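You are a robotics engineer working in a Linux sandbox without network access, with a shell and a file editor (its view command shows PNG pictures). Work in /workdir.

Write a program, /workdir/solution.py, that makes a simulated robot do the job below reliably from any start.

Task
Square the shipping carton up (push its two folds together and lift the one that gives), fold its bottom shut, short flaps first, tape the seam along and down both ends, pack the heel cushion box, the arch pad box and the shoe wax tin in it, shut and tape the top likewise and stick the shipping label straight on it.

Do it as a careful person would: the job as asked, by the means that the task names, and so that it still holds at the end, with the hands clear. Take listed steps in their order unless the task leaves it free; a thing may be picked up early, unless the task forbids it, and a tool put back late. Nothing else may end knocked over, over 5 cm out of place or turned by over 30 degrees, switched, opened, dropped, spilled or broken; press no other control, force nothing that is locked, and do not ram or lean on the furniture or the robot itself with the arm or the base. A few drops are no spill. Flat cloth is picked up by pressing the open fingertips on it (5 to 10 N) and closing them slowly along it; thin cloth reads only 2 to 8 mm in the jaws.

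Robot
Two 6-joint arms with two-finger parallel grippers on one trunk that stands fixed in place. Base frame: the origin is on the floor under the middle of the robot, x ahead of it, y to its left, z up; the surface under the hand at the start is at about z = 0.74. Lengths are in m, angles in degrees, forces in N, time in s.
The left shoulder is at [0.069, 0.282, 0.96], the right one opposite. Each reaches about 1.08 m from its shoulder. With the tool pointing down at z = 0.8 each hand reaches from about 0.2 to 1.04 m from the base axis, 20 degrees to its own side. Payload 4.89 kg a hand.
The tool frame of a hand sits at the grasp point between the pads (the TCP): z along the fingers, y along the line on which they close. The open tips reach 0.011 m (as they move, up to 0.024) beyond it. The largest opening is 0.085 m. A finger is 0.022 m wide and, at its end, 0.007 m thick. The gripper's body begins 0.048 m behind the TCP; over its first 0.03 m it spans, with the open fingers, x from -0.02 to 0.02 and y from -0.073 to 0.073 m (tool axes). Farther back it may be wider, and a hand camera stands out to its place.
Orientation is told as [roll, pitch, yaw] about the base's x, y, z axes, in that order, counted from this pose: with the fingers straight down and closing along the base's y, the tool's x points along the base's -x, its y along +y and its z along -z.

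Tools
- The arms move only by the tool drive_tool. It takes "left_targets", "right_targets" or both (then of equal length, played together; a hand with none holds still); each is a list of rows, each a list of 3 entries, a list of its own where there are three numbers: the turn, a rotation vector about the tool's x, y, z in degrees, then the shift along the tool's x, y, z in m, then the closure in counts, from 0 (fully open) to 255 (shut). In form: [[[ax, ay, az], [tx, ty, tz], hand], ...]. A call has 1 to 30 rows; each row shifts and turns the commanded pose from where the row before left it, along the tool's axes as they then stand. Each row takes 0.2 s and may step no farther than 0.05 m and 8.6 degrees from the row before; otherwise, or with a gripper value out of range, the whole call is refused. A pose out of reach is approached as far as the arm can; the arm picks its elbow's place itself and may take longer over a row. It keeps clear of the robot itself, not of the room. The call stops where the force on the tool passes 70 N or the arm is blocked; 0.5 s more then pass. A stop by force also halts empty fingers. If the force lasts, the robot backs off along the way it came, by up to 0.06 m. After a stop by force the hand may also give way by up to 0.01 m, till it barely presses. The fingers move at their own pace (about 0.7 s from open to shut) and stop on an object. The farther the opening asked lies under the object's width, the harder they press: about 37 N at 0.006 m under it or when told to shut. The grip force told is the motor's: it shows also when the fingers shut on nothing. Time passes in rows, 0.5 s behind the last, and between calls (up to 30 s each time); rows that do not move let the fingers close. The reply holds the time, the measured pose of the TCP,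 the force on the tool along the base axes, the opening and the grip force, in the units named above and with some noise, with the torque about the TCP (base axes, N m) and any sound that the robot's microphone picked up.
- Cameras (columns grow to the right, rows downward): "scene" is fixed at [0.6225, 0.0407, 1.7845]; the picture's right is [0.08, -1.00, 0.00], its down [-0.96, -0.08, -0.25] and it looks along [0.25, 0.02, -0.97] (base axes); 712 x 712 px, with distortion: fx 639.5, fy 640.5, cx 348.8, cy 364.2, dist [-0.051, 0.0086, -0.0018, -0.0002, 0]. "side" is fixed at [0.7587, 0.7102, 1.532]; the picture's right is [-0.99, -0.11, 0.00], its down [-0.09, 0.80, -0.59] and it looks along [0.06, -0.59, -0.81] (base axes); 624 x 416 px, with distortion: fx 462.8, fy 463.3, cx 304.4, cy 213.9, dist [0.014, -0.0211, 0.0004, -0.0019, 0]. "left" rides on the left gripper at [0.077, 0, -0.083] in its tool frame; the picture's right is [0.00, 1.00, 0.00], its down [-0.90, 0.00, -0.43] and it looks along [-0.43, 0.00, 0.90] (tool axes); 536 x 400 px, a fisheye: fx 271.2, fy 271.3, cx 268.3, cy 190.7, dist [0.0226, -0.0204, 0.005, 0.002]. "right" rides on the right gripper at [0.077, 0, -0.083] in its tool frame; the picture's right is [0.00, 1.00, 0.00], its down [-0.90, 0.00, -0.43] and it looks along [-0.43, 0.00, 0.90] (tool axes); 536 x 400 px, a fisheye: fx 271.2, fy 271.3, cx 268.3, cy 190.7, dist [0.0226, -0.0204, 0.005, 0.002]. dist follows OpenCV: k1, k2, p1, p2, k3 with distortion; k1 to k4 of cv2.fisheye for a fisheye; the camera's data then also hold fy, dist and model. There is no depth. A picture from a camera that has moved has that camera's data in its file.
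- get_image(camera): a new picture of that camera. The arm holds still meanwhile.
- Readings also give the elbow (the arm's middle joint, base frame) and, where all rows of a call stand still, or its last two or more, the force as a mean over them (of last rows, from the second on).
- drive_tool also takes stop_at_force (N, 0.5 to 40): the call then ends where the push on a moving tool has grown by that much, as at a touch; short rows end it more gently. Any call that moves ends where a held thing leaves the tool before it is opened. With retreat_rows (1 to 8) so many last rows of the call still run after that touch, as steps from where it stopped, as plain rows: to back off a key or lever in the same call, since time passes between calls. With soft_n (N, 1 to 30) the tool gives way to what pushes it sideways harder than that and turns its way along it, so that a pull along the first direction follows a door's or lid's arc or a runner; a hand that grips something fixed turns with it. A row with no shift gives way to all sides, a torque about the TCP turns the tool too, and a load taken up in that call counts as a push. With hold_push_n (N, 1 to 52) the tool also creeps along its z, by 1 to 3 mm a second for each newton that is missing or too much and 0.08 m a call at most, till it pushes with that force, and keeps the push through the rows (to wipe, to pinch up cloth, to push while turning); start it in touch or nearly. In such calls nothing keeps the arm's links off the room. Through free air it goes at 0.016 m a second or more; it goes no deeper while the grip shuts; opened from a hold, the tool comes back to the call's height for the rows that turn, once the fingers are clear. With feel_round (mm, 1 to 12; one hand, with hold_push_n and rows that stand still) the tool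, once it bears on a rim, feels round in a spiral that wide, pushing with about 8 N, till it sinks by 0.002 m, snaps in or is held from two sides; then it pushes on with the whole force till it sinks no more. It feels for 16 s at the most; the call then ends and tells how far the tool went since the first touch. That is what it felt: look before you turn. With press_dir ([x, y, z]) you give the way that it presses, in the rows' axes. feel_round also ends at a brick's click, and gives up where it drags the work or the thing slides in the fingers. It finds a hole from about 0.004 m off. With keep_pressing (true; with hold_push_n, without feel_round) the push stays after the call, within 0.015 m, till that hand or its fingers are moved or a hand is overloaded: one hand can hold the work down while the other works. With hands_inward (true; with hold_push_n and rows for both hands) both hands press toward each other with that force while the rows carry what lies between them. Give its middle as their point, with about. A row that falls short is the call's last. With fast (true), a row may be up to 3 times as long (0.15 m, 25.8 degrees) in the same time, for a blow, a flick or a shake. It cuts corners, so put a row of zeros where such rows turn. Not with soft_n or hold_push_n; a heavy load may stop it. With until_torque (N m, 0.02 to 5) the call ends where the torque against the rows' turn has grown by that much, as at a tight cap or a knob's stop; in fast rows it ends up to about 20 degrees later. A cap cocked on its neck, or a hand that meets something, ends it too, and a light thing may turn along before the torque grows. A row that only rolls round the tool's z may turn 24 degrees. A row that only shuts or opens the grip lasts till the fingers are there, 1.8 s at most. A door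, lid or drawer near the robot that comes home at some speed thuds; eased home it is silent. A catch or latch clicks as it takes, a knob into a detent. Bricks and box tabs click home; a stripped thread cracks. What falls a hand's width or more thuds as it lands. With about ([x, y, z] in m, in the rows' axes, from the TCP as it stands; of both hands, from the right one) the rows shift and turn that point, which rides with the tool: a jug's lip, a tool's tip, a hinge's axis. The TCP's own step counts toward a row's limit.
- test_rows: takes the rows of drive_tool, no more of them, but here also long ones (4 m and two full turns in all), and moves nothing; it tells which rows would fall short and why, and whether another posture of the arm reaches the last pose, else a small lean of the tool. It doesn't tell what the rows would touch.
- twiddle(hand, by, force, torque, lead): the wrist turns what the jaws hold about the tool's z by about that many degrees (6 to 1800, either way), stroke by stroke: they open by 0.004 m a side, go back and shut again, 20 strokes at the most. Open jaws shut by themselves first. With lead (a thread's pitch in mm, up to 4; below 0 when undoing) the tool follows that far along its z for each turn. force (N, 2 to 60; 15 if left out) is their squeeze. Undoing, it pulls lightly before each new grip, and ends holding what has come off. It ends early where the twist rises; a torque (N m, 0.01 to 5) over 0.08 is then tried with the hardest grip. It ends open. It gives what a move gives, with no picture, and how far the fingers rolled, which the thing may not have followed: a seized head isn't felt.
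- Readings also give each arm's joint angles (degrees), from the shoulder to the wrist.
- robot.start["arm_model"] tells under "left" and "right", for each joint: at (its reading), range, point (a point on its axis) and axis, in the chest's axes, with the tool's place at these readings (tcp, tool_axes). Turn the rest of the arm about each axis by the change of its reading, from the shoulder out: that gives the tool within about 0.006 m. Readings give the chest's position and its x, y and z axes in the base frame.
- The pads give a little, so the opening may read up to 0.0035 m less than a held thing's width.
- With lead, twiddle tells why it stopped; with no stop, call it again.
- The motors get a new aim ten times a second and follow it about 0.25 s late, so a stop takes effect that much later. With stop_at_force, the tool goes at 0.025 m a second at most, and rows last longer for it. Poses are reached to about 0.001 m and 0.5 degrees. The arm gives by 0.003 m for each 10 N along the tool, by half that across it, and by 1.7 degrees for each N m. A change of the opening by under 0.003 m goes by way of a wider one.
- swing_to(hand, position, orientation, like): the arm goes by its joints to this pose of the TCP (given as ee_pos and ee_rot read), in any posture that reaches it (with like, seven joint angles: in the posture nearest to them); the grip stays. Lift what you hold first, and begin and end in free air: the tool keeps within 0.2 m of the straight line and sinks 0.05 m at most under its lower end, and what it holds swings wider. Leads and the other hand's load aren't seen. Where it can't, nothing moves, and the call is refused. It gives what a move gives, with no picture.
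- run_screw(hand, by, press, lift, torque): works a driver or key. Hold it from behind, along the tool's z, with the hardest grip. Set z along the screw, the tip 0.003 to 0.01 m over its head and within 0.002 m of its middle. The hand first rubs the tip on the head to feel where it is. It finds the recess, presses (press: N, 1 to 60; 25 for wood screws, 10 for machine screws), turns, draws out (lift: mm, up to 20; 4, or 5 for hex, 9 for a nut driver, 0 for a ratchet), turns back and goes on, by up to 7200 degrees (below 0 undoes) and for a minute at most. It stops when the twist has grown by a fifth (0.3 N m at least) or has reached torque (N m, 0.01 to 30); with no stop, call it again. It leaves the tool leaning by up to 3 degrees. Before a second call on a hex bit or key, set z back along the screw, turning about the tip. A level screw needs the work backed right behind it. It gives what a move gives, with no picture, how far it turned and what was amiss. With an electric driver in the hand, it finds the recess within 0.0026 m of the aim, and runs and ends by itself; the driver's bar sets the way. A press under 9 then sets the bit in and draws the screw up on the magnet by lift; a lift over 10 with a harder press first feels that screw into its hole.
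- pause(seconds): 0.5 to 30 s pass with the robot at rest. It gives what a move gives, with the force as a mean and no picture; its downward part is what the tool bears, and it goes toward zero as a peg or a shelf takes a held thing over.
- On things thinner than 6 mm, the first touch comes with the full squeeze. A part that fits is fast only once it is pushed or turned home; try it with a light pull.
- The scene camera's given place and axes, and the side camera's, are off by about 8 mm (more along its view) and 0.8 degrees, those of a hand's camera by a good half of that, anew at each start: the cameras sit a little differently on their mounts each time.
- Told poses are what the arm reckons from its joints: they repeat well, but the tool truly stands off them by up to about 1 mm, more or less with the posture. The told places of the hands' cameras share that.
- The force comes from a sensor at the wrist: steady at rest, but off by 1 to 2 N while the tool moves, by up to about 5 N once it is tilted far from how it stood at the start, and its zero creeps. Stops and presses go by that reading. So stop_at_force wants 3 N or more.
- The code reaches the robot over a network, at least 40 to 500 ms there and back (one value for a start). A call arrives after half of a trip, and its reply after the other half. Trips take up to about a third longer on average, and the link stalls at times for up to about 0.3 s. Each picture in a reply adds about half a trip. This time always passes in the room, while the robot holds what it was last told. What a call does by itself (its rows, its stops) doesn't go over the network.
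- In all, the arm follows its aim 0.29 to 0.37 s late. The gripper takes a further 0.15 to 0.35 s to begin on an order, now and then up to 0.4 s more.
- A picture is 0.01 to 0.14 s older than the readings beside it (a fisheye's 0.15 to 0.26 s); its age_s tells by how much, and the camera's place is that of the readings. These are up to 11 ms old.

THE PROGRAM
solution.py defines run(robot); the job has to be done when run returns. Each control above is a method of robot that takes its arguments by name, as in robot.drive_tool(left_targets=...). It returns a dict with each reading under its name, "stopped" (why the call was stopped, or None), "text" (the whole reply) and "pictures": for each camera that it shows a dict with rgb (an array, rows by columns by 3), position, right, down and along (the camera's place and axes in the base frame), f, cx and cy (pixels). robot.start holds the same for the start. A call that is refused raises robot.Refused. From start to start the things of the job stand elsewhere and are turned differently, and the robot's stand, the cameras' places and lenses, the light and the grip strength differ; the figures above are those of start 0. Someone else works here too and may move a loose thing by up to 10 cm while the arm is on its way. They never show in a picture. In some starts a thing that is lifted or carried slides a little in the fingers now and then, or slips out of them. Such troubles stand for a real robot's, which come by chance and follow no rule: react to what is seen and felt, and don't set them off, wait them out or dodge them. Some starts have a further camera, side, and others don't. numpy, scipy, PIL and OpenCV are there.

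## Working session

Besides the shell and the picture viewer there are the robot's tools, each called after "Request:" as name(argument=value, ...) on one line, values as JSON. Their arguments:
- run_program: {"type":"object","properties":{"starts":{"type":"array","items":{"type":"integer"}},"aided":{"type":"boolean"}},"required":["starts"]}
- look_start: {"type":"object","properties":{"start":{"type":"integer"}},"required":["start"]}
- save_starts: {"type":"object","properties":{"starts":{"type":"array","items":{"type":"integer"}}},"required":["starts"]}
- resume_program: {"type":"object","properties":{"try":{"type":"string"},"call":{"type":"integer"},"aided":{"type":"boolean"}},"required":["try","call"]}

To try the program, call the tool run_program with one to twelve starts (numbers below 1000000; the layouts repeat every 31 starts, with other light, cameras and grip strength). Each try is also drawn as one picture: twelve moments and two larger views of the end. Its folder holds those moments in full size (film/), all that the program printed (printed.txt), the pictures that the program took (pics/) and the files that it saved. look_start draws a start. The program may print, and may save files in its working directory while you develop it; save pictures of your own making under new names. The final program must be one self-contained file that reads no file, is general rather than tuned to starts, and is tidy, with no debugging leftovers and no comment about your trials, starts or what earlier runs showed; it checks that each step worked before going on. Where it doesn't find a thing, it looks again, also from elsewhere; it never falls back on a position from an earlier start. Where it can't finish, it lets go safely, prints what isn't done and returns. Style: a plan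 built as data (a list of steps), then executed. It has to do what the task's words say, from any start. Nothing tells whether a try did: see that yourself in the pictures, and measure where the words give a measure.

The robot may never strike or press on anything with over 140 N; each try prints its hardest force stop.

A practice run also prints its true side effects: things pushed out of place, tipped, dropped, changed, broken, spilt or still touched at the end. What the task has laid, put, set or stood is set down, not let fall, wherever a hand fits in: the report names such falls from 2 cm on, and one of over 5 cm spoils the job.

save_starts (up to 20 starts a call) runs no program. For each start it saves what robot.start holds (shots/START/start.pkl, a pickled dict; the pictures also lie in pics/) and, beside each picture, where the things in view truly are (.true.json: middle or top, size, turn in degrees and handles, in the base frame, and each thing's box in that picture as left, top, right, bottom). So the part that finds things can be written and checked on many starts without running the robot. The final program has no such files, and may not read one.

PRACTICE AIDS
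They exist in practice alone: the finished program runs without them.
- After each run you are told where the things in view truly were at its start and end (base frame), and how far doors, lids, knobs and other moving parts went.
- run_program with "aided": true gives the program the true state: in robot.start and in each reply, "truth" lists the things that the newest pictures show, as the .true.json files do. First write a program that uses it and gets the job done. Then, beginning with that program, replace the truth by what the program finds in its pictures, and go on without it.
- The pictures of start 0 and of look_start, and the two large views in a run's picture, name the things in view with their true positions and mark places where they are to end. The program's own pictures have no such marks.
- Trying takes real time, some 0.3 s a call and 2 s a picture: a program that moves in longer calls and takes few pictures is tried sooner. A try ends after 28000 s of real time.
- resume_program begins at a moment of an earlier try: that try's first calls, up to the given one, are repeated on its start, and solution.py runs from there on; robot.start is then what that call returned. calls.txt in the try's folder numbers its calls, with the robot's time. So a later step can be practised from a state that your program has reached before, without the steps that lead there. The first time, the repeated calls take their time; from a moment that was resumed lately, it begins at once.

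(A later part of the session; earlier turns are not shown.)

View /workdir/v/a.png

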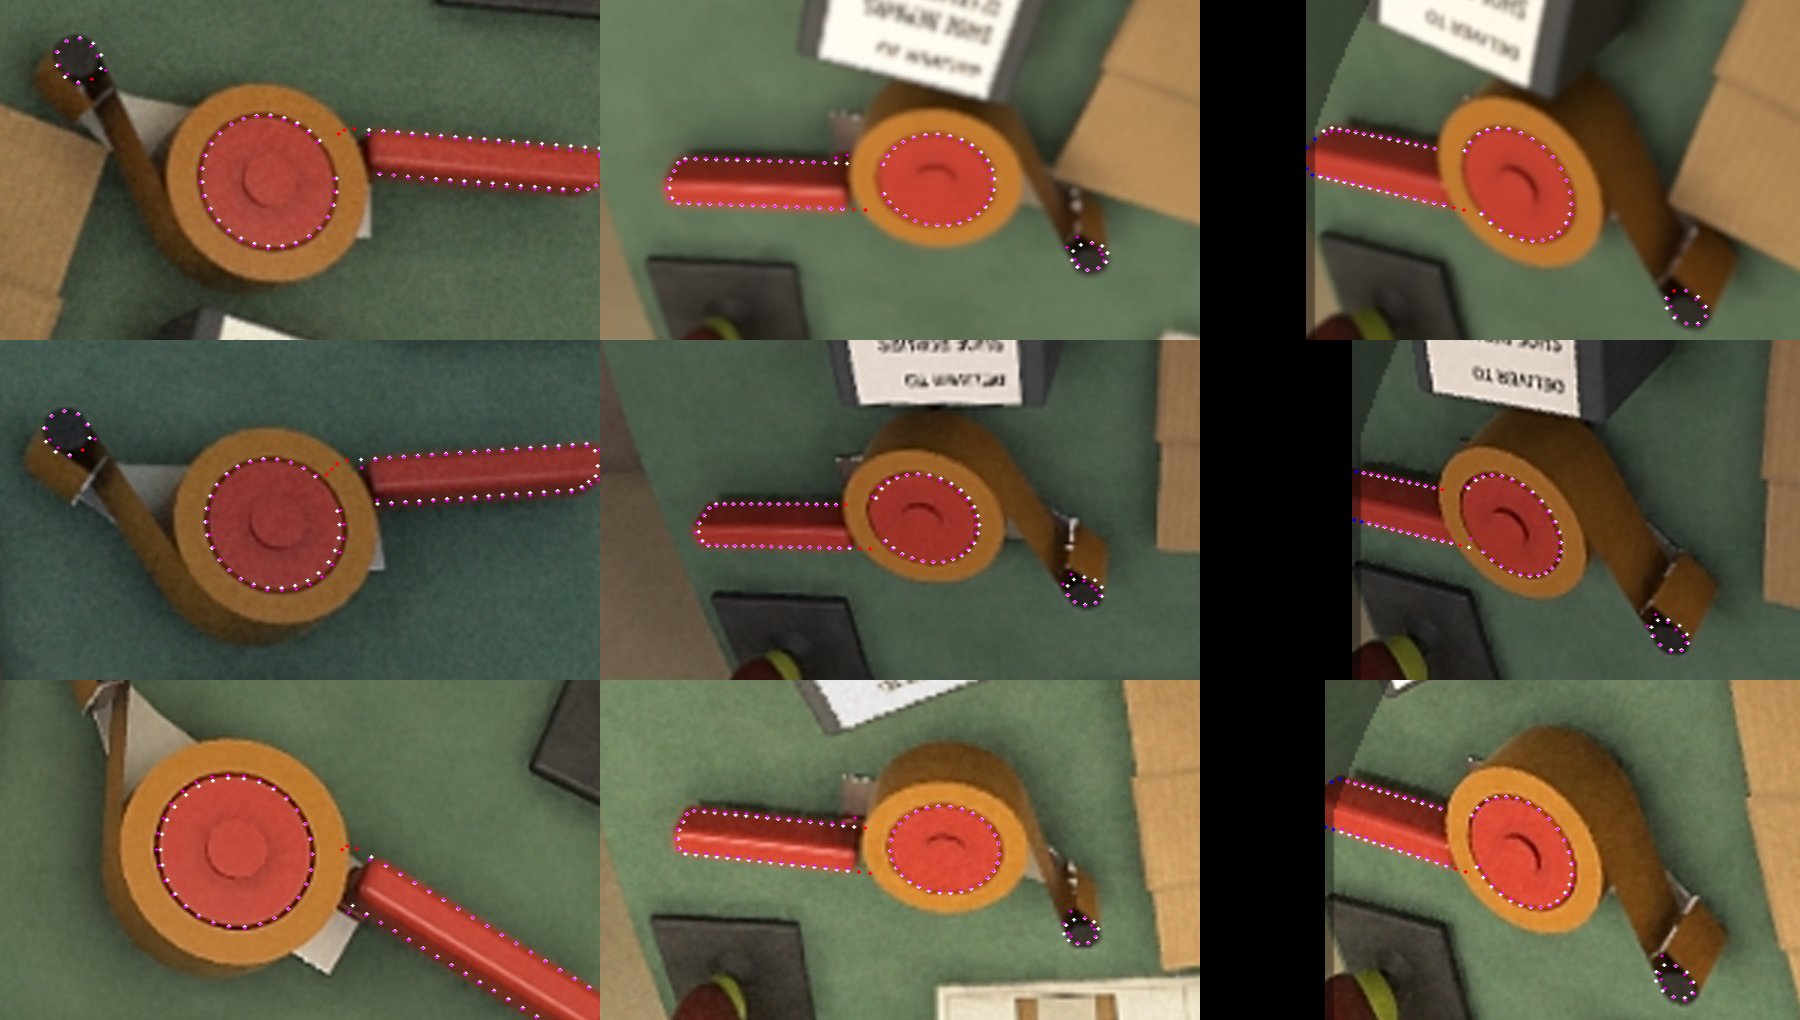

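```bash
cd /workdir && ls -la . dev tools && cat dev/core.py
```

```text
.:
total 64
drwxr-xr-x 10 agent agent  4096 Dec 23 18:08 .
drwxr-xr-x 22 root  root   4096 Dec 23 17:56 ..
drwxr-xr-x  2 agent agent  4096 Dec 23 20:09 __pycache__
drwxr-xr-x  2 agent agent  4096 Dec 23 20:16 dev
drwxr-xr-x  2 agent agent  4096 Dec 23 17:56 pics
drwxr-xr-x 38 agent agent  4096 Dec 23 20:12 runs
drwxr-xr-x 33 agent agent  4096 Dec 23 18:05 shots
-rw-r--r--  1 agent agent 21925 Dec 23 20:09 solution.py
drwxr-xr-x  3 agent agent  4096 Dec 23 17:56 start0
drwxr-xr-x  2 agent agent  4096 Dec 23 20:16 tools
drwxr-xr-x  2 agent agent  4096 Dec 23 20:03 v

dev:
total 120
drwxr-xr-x  2 agent agent  4096 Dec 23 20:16 .
drwxr-xr-x 10 agent agent  4096 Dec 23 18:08 ..
-rw-r--r--  1 agent agent 15961 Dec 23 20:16 core.py
-rw-r--r--  1 agent agent  1909 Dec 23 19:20 dbg.py
-rw-r--r--  1 agent agent   866 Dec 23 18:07 e1.py
-rw-r--r--  1 agent agent  1726 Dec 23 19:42 e10.py
-rw-r--r--  1 agent agent   979 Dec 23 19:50 e11.py
-rw-r--r--  1 agent agent  1379 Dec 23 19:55 e12.py
-rw-r--r--  1 agent agent  1081 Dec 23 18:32 e2.py
-rw-r--r--  1 agent agent  1729 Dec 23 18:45 e3.py
-rw-r--r--  1 agent agent  1454 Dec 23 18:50 e4.py
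-rw-r--r--  1 agent agent  2731 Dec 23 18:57 e5.py
-rw-r--r--  1 agent agent  2559 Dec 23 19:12 e6.py
-rw-r--r--  1 agent agent  2351 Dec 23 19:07 e7.py
-rw-r--r--  1 agent agent  2102 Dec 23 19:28 e8.py
-rw-r--r--  1 agent agent   493 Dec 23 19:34 e9.py
-rw-r--r--  1 agent agent  2610 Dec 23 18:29 kin.py
-rw-r--r--  1 agent agent  5254 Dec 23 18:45 lib0.py
-rw-r--r--  1 agent agent  2859 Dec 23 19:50 ops.py
-rw-r--r--  1 agent agent  1231 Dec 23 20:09 s1.py
-rw-r--r--  1 agent agent 19444 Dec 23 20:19 sight.py
-rw-r--r--  1 agent agent  1183 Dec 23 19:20 tp.py

tools:
total 148
drwxr-xr-x  2 agent agent  4096 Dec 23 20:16 .
drwxr-xr-x 10 agent agent  4096 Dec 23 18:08 ..
-rwxr-xr-x  1 agent agent   143 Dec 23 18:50 b.sh
-rw-r--r--  1 agent agent  1807 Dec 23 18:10 cam.py
-rw-r--r--  1 agent agent  2728 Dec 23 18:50 dry.py
-rw-r--r--  1 agent agent   232 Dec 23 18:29 env.py
-rw-r--r--  1 agent agent   876 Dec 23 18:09 grid.py
-rwxr-xr-x  1 agent agent   250 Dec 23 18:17 last.sh
-rw-r--r--  1 agent agent   776 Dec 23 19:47 lay.py
-rw-r--r--  1 agent agent  1306 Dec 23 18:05 mont.py
-rw-r--r--  1 agent agent   239 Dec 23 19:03 state.py
-rw-r--r--  1 agent agent   814 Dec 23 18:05 tab.py
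-rw-r--r--  1 agent agent 97335 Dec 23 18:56 truth.pkl
-rw-r--r--  1 agent agent  2683 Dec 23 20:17 vt.py
import re
from collections import namedtuple

import cv2
import numpy as np
from scipy.optimize import least_squares
from scipy.spatial.transform import Rotation

X, Y, Z = np.eye(3)
EYE = np.eye(3)
HANDS = ('left', 'right')
SIDE = {'left': 1, 'right': -1}
TABLE = 0.74
OPEN = 0.085


class Failure(Exception):
    """A step did not work."""


# ---------------------------------------------------------------- geometry

def vec(*a):
    return np.array(a, float)


def unit(v):
    return np.asarray(v, float) / np.linalg.norm(v)


def cosd(a):
    return np.cos(np.radians(a))


def sind(a):
    return np.sin(np.radians(a))


def wrap(a, period=360):
    return (a + period / 2) % period - period / 2


def rot(axis, deg):
    return Rotation.from_rotvec(unit(axis) * np.radians(deg)).as_matrix()


def turn_between(a, b):
    """Rotation vector (degrees, in a's axes) that takes a to b."""
    return np.degrees(Rotation.from_matrix(a.T @ b).as_rotvec())


def frame(z, x):
    z = unit(z)
    x = unit(x - z * (x @ z))
    return np.column_stack([x, np.cross(z, x), z])


DOWN = np.diag([-1., 1., -1.])


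def tip_length(opening):
    """How far the fingertips reach beyond the grasp point."""
    return 0.024 - 0.057 * (1 - np.sqrt(1 - ((opening / 2 - 0.005) / 0.057) ** 2))


class Pose:
    """Place, axes and finger opening of a hand."""

    def __init__(self, p, R, o):
        self.p, self.R, self.o = np.asarray(p, float), R, o

    @staticmethod
    def tip(point, R, o=0.0):
        return Pose(point - R[:, 2] * tip_length(o), R, o)

    def __add__(self, shift):
        return Pose(self.p + shift, self.R, self.o)

    def __sub__(self, shift):
        return self + -shift

    def opened(self, o):
        return Pose(self.p, self.R, o)

    def back(self, distance):
        return self - distance * self.R[:, 2]

    def placed(self, origin, Q):
        return Pose(origin + Q @ self.p, Q @ self.R, self.o)


# -------------------------------------------------------------- kinematics

SHOULDER = vec(0.06, -0.42, 0.96)
UPPER, FORE, OFFSET, WRIST, TOOL = 0.425, 0.392, 0.134, 0.1, 0.242
LOW = vec(-100, -80, 13, -50, 14, -171)
HIGH = vec(100, 105, 155, 268, 166, 171)


def mirror(hand):
    return vec(1, -SIDE[hand] * 1., 1)


def joints(hand, pose):
    """Joint angles for a pose, None if out of reach."""
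    m = mirror(hand)
    x, z = pose.R[:, 0] * m, pose.R[:, 2] * m
    d = pose.p * m - TOOL * z - SHOULDER
    q1 = np.arctan2(d[1], d[0]) - np.arcsin(min(1, OFFSET / np.hypot(d[0], d[1])))
    a, n = vec(np.cos(q1), np.sin(q1), 0), vec(-np.sin(q1), np.cos(q1), 0)
    q5 = np.arccos(np.clip(z @ n, -1, 1))
    e = np.cross(z, n) / (np.sin(q5) + 1e-9)
    u, v = (d - WRIST * e) @ a, d[2] - WRIST * e[2]
    q3 = np.arccos(np.clip((u * u + v * v - UPPER ** 2 - FORE ** 2) / (2 * UPPER * FORE), -1, 1))
    q2 = np.arctan2(u, v) - np.arctan2(FORE * np.sin(q3), UPPER + FORE * np.cos(q3))
    q4 = (np.degrees(q2 + q3 - np.arctan2(e @ a, e[2])) + 166) % 360 - 76
    q6 = np.arctan2(np.cross(x, e) @ z, -e @ x)
    q = np.degrees([q1, q2, q3, np.radians(q4), q5, q6])
    return q


def slack(q):
    """Degrees by which the joints stay inside their working range."""
    return min((q - LOW).min(), (HIGH - q).min())


def chain(hand, q):
    """Tool place, tool axes and the arm's links (ends and radius) at these joint angles."""
    q1, q2, q3, q4, q5, q6 = np.radians(q)
    a, n = vec(np.cos(q1), np.sin(q1), 0), vec(-np.sin(q1), np.cos(q1), 0)
    elbow = SHOULDER + UPPER * (np.sin(q2) * a + np.cos(q2) * Z)
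    w1 = elbow + FORE * (np.sin(q2 + q3) * a + np.cos(q2 + q3) * Z)
    phi = q2 + q3 - q4 + np.pi / 2
    e, f = np.sin(phi) * a + np.cos(phi) * Z, np.cos(phi) * a - np.sin(phi) * Z
    w = w1 + OFFSET * n + WRIST * e
    z = np.cos(q5) * n + np.sin(q5) * f
    x = -e * np.cos(q6) + (np.cos(q5) * f - np.sin(q5) * n) * -np.sin(q6)
    m = mirror(hand)
    ends = np.array([(SHOULDER + 0.138 * n, elbow + 0.138 * n), (elbow + 0.138 * n, elbow - 0.02 * n),
                     (elbow + 0.007 * n, w1 + 0.007 * n), (w1 - 0.02 * n, w1 + OFFSET * n),
                     (w1 + OFFSET * n - 0.02 * e, w), (w - 0.02 * z, w + 0.11 * z)]) * m
    x, z = x * m, z * m
    return w * m + TOOL * z, np.column_stack([x, np.cross(z, x), z]), ends


LINK_BALLS = [(i, t, r) for i, (count, r) in enumerate(
    ((9, .06), (4, .06), (11, .046), (5, .046), (4, .044), (5, .042))) for t in np.linspace(0, 1, count)]
LINK_INDEX, LINK_SHARE, LINK_RADIUS = (np.array(c) for c in zip(*LINK_BALLS))


def balls_along(a, b, r, spacing=1.0):
    a, b = np.array(a, float), np.array(b, float)
    count = int(np.linalg.norm(b - a) / max(r * spacing, 0.008)) + 2
    return np.c_[np.linspace(a, b, count), np.full(count, r)]


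def hand_balls(o, known={}):
    """The gripper and its camera as balls (x, y, z, radius) in the tool frame."""
    o = round(o, 3)
    if o not in known:
        t, k = tip_length(o), o / OPEN
        parts = [((0, 0, -0.14), (0, 0, -0.105), 0.0385), ((0, -0.02, -0.082), (0, 0.02, -0.082), 0.02),
                 ((0.084, 0, -0.098), (0.084, 0, -0.098), 0.024), ((0.03, 0, -0.125), (0.08, 0, -0.115), 0.012)]
        for s in (-1, 1):
            for x in (-0.007, 0.007):
                knee = (x, s * (o / 2 + 0.0257), t - 0.051)
                parts += [((x, s * (o / 2 + 0.0035), t - 0.004), (x, s * (o / 2 + 0.0035), t - 0.036), 0.004),
                          ((x, s * (o / 2 + 0.007), t - 0.035), knee, 0.006),
                          (knee, (x, s * (0.0552 + 0.007 * k), -0.0635 - 0.024 * k ** 1.5), 0.007),
                          ((2 * x, s * (o / 2 + 0.0077), t - 0.0445), (2 * x, s * 0.0132, -0.0775), 0.006)]
        known[o] = np.vstack([balls_along(*part, spacing=1.5) for part in parts])
    return known[o]


def arm_balls(hand, q, o, load=None):
    p, R, ends = chain(hand, q)
    links = ends[LINK_INDEX, 0] + (ends[LINK_INDEX, 1] - ends[LINK_INDEX, 0]) * LINK_SHARE[:, None]
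    tool = hand_balls(o) if load is None else np.vstack([hand_balls(o), load])
    return np.vstack([np.c_[links, LINK_RADIUS], np.c_[p + tool[:, :3] @ R.T, tool[:, 3]]])


def ball_gap(a, b):
    square = (a[:, :3] ** 2).sum(1)[:, None] + (b[:, :3] ** 2).sum(1) - 2 * a[:, :3] @ b[:, :3].T
    return (np.sqrt(np.maximum(square, 0)) - a[:, 3:] - b[:, 3]).min()


class Box:
    """A block in the room: middle, axes, edge lengths."""

    def __init__(self, c, R, size):
        self.c, self.R, self.size = np.array(c, float), R, np.array(size, float)

    def gap(self, balls):
        d = np.abs((balls[:, :3] - self.c) @ self.R) - self.size / 2
        return (np.linalg.norm(np.maximum(d, 0), axis=1) + np.minimum(d.max(1), 0) - balls[:, 3]).min()


# ------------------------------------------------------------------ motion

ROW_SHIFT, ROW_TURN, MAX_ROWS = 0.048, 8.4, 30
JOINT_WEIGHT = vec(1.6, 1.6, 1.2, 1, 1, 0.8)


def line(a, b, step=ROW_SHIFT, turn=ROW_TURN, count=None):
    """Poses from a (left out) to b."""
    spin = turn_between(a.R, b.R)
    count = count or row_count(a, b, step, turn)
    return [Pose(a.p + (b.p - a.p) * f, a.R @ Rotation.from_rotvec(np.radians(spin * f)).as_matrix(), b.o)
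            for f in np.arange(1, count + 1) / count]


def row_count(a, b, step=ROW_SHIFT, turn=ROW_TURN):
    need = max(np.linalg.norm(b.p - a.p) / step, np.linalg.norm(turn_between(a.R, b.R)) / turn)
    return max(1, int(np.ceil(need - 1e-6)))


class Rig:
    """The two arms, with a model of what stands around them."""

    def __init__(self, robot):
        self.robot = robot
        self.reading = robot.start
        self.room = {}
        self.load = dict.fromkeys(HANDS)
        self.aim = {h: self.measured(h) for h in HANDS}
        self.random = np.random.default_rng(1)

    def measured(self, hand):
        angles = Rotation.from_euler('xyz', self.reading[hand + '_ee_rot'], degrees=True)
        return Pose(self.reading[hand + '_ee_pos'], angles.as_matrix() @ DOWN, self.opening(hand))

    def opening(self, hand):
        return float(np.clip(self.reading[hand + '_opening'], 0, OPEN))

    def force(self, hand):
        return np.array(self.reading[hand + '_contact_force'])

    def pause(self, seconds=0.5):
        self.reading = self.robot.pause(seconds=seconds)

    def play(self, tracks, may_stop=False, **options):
        """Drives the hands through their rows of poses; tells whether they got through unstopped."""
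        length, first = max(len(t) for t in tracks.values()), 0
        while first < length:
            targets, last = {}, min(first + MAX_ROWS, length)
            for hand, track in tracks.items():
                rows, at = [], self.aim[hand]
                for i in range(first, last):
                    to = track[min(i, len(track) - 1)]
                    rows.append([turn_between(at.R, to.R).round(4).tolist(), (at.R.T @ (to.p - at.p)).round(6).tolist(),
                                 int(np.clip(round(255 * (1 - to.o / OPEN)), 0, 255))])
                    at = to
                targets[hand + '_targets'], self.aim[hand] = rows, at
            self.reading = self.robot.drive_tool(**targets, **options)
            stopped, meant = self.reading['stopped'], dict(self.aim)
            short = 'out of reach' in self.reading['text']
            if stopped or short or 'hold_push_n' in options or 'soft_n' in options:
                for hand in HANDS if stopped else tracks:
                    self.aim[hand] = self.measured(hand).opened(self.aim[hand].o)
            if short:
                raise Failure('a hand fell short of its aim')
            if stopped:
                row = re.search(r'row (\d+) \((left|right) hand\): the held thing left', stopped)
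                if row and self.load[row[2]] is None:
                    first = min(first + int(row[1]), length - 1)
                    rest = [{h: tracks[h][min(i, len(tracks[h]) - 1)] if h in tracks else meant[h] for h in HANDS}
                            for i in range(first, length)]
                    return self.move(*rest, may_stop=may_stop, **options)
                if may_stop or 'stop_at_force' in options:
                    return False
                raise Failure('a move was stopped: %s' % stopped)
            first = last
        return True

    def move(self, *stations, step=ROW_SHIFT, turn=ROW_TURN, dwell=0, **options):
        """Straight moves through stations, each a dict of hand: pose."""
        hands = [h for h in HANDS if any(h in s for s in stations)]
        tracks = {h: [self.aim[h]] for h in hands}
        for station in stations:
            pairs = {h: (tracks[h][-1], station.get(h, tracks[h][-1])) for h in hands}
            count = max(row_count(a, b, step, turn) for a, b in pairs.values())
            for h, (a, b) in pairs.items():
                tracks[h] += line(a, b, count=count)
        return self.play({h: t[1:] + t[-1:] * dwell for h, t in tracks.items()}, **options)

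    def grip(self, **openings):
        return self.move({h: self.aim[h].opened(o) for h, o in openings.items()}, may_stop=True)

    def body(self, hand, pose=None):
        pose = pose or self.aim[hand]
        return arm_balls(hand, joints(hand, pose), pose.o, self.load[hand])

    def room_gap(self, balls, ignore=()):
        return min(box.gap(balls) for name, box in self.room.items() if name not in ignore)

    def travel(self, goals, margin=0.025):
        """Brings hands to their goal poses on ways that keep clear of the room and of each other."""
        for hand, goal in goals.items():
            if slack(joints(hand, goal)) < -6:
                raise Failure('a pose is out of reach for the %s hand' % hand)
        for order in (list(goals), list(goals)[::-1]):
            where, tracks = dict(self.aim), {}
            for hand in order:
                other = HANDS[hand == 'left']
                way = self.find_way(hand, where[hand], goals[hand], self.body(other, where[other]), margin)
                if way is None:
                    break
                tracks[hand], where[hand] = way, goals[hand]
            else:
                return self.play(self.interleave(tracks, margin))
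        raise Failure('no clear way for the arms')

    def interleave(self, tracks, margin):
        """Lets the second hand start as early as it can without meeting the first."""
        if len(tracks) < 2:
            return tracks
        (a, first), (b, second) = tracks.items()
        balls_a, balls_b = [self.body(a, p) for p in first], [self.body(b, p) for p in second]
        least = min(margin, ball_gap(balls_a[-1], balls_b[-1]), ball_gap(self.body(a), self.body(b))) - 0.003
        for wait in range(0, len(first), 3):
            if all(ball_gap(balls_a[min(i + wait, len(first) - 1)], balls_b[min(i, len(second) - 1)]) > least
                   for i in range(max(len(second), len(first) - wait))):
                break
        else:
            wait = len(first)
        return {a: first, b: [self.aim[b]] * wait + second}

    def find_way(self, hand, start, goal, other, margin):
        """Rows of poses from start to goal, found in joint space; None if there is no way."""
        def gaps(q, o):
            balls = arm_balls(hand, q, o, self.load[hand])
            return np.array([ball_gap(balls, other)] + [box.gap(balls) for box in self.room.values()])

        def clear(q):
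            ease = min(np.abs(q - q0).max(), np.abs(q - q1).max()) * 0.002
            return all((gaps(q, o) >= np.minimum(margin, least + ease)).all() for o in openings)

        def free(a, b):
            count = int(np.abs((b - a) * JOINT_WEIGHT).max() / 2.5) + 2
            shares = np.linspace(0, 1, count)[1:]
            return all(clear(a + (b - a) * f) for f in np.r_[shares[2::4], np.delete(shares, np.s_[2::4])])

        def length(path):
            return sum(np.linalg.norm((b - a) * JOINT_WEIGHT) for a, b in zip(path, path[1:]))

        def escapes(pose):
            shifts = [Z * 0.04, Z * 0.1, Z * 0.2, Z * 0.3, -0.07 * pose.R[:, 2], -0.14 * pose.R[:, 2] + 0.05 * Z,
                      vec(-0.1, 0, 0.12), vec(-0.15, 0.1 * SIDE[hand], 0.22), vec(0, 0.1 * SIDE[hand], 0.1)]
            found = [joints(hand, pose + s) for s in shifts]
            return [joints(hand, pose)] + [q for q in found if slack(q) > 0]

        q0, q1 = joints(hand, start), joints(hand, goal)
        openings = {start.o, goal.o} if self.load[hand] is None else {self.opening(hand)}
        least = np.min([gaps(q, o) for q in (q0, q1) for o in openings], axis=0) - 0.003
        if least[0] < -0.003:
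            return None
        outs = [q for q in escapes(start) if free(q0, q)]
        ins = [q for q in escapes(goal) if free(q, q1)]
        paths = sorted(([q0, a, b, q1] for a in outs for b in ins), key=length)
        path = next((p for p in paths if free(p[1], p[2])), None)
        for _ in range(400 if path is None and outs and ins else 0):
            a, b = outs[self.random.integers(len(outs))], ins[self.random.integers(len(ins))]
            middle = (a + b) / 2 + self.random.normal(0, 1, 6) * vec(15, 15, 18, 25, 25, 30)
            if slack(middle) > 0 and clear(middle) and free(a, middle) and free(middle, b):
                path = [q0, a, middle, b, q1]
                break
        if path is None:
            return None
        rows, last = [], start
        fine = [a + (b - a) * f for a, b in zip(path, path[1:])
                for f in np.linspace(0, 1, int(np.abs((b - a) * JOINT_WEIGHT).max() / 0.7) + 2)[1:]]
        poses = [Pose(*chain(hand, q)[:2], goal.o) for q in fine[:-1]] + [goal]
        corners = [np.abs(q[None] - np.array(path[1:-1])).max(1).min() < 1e-9 for q in fine]
        for pose, following, corner in zip(poses, poses[1:], corners):
            if row_count(last, following) > 1 or (corner and row_count(last, pose, 0.01, 2) > 1):
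                rows.append(pose)
                last = pose
        return rows + line(last, goal)
```

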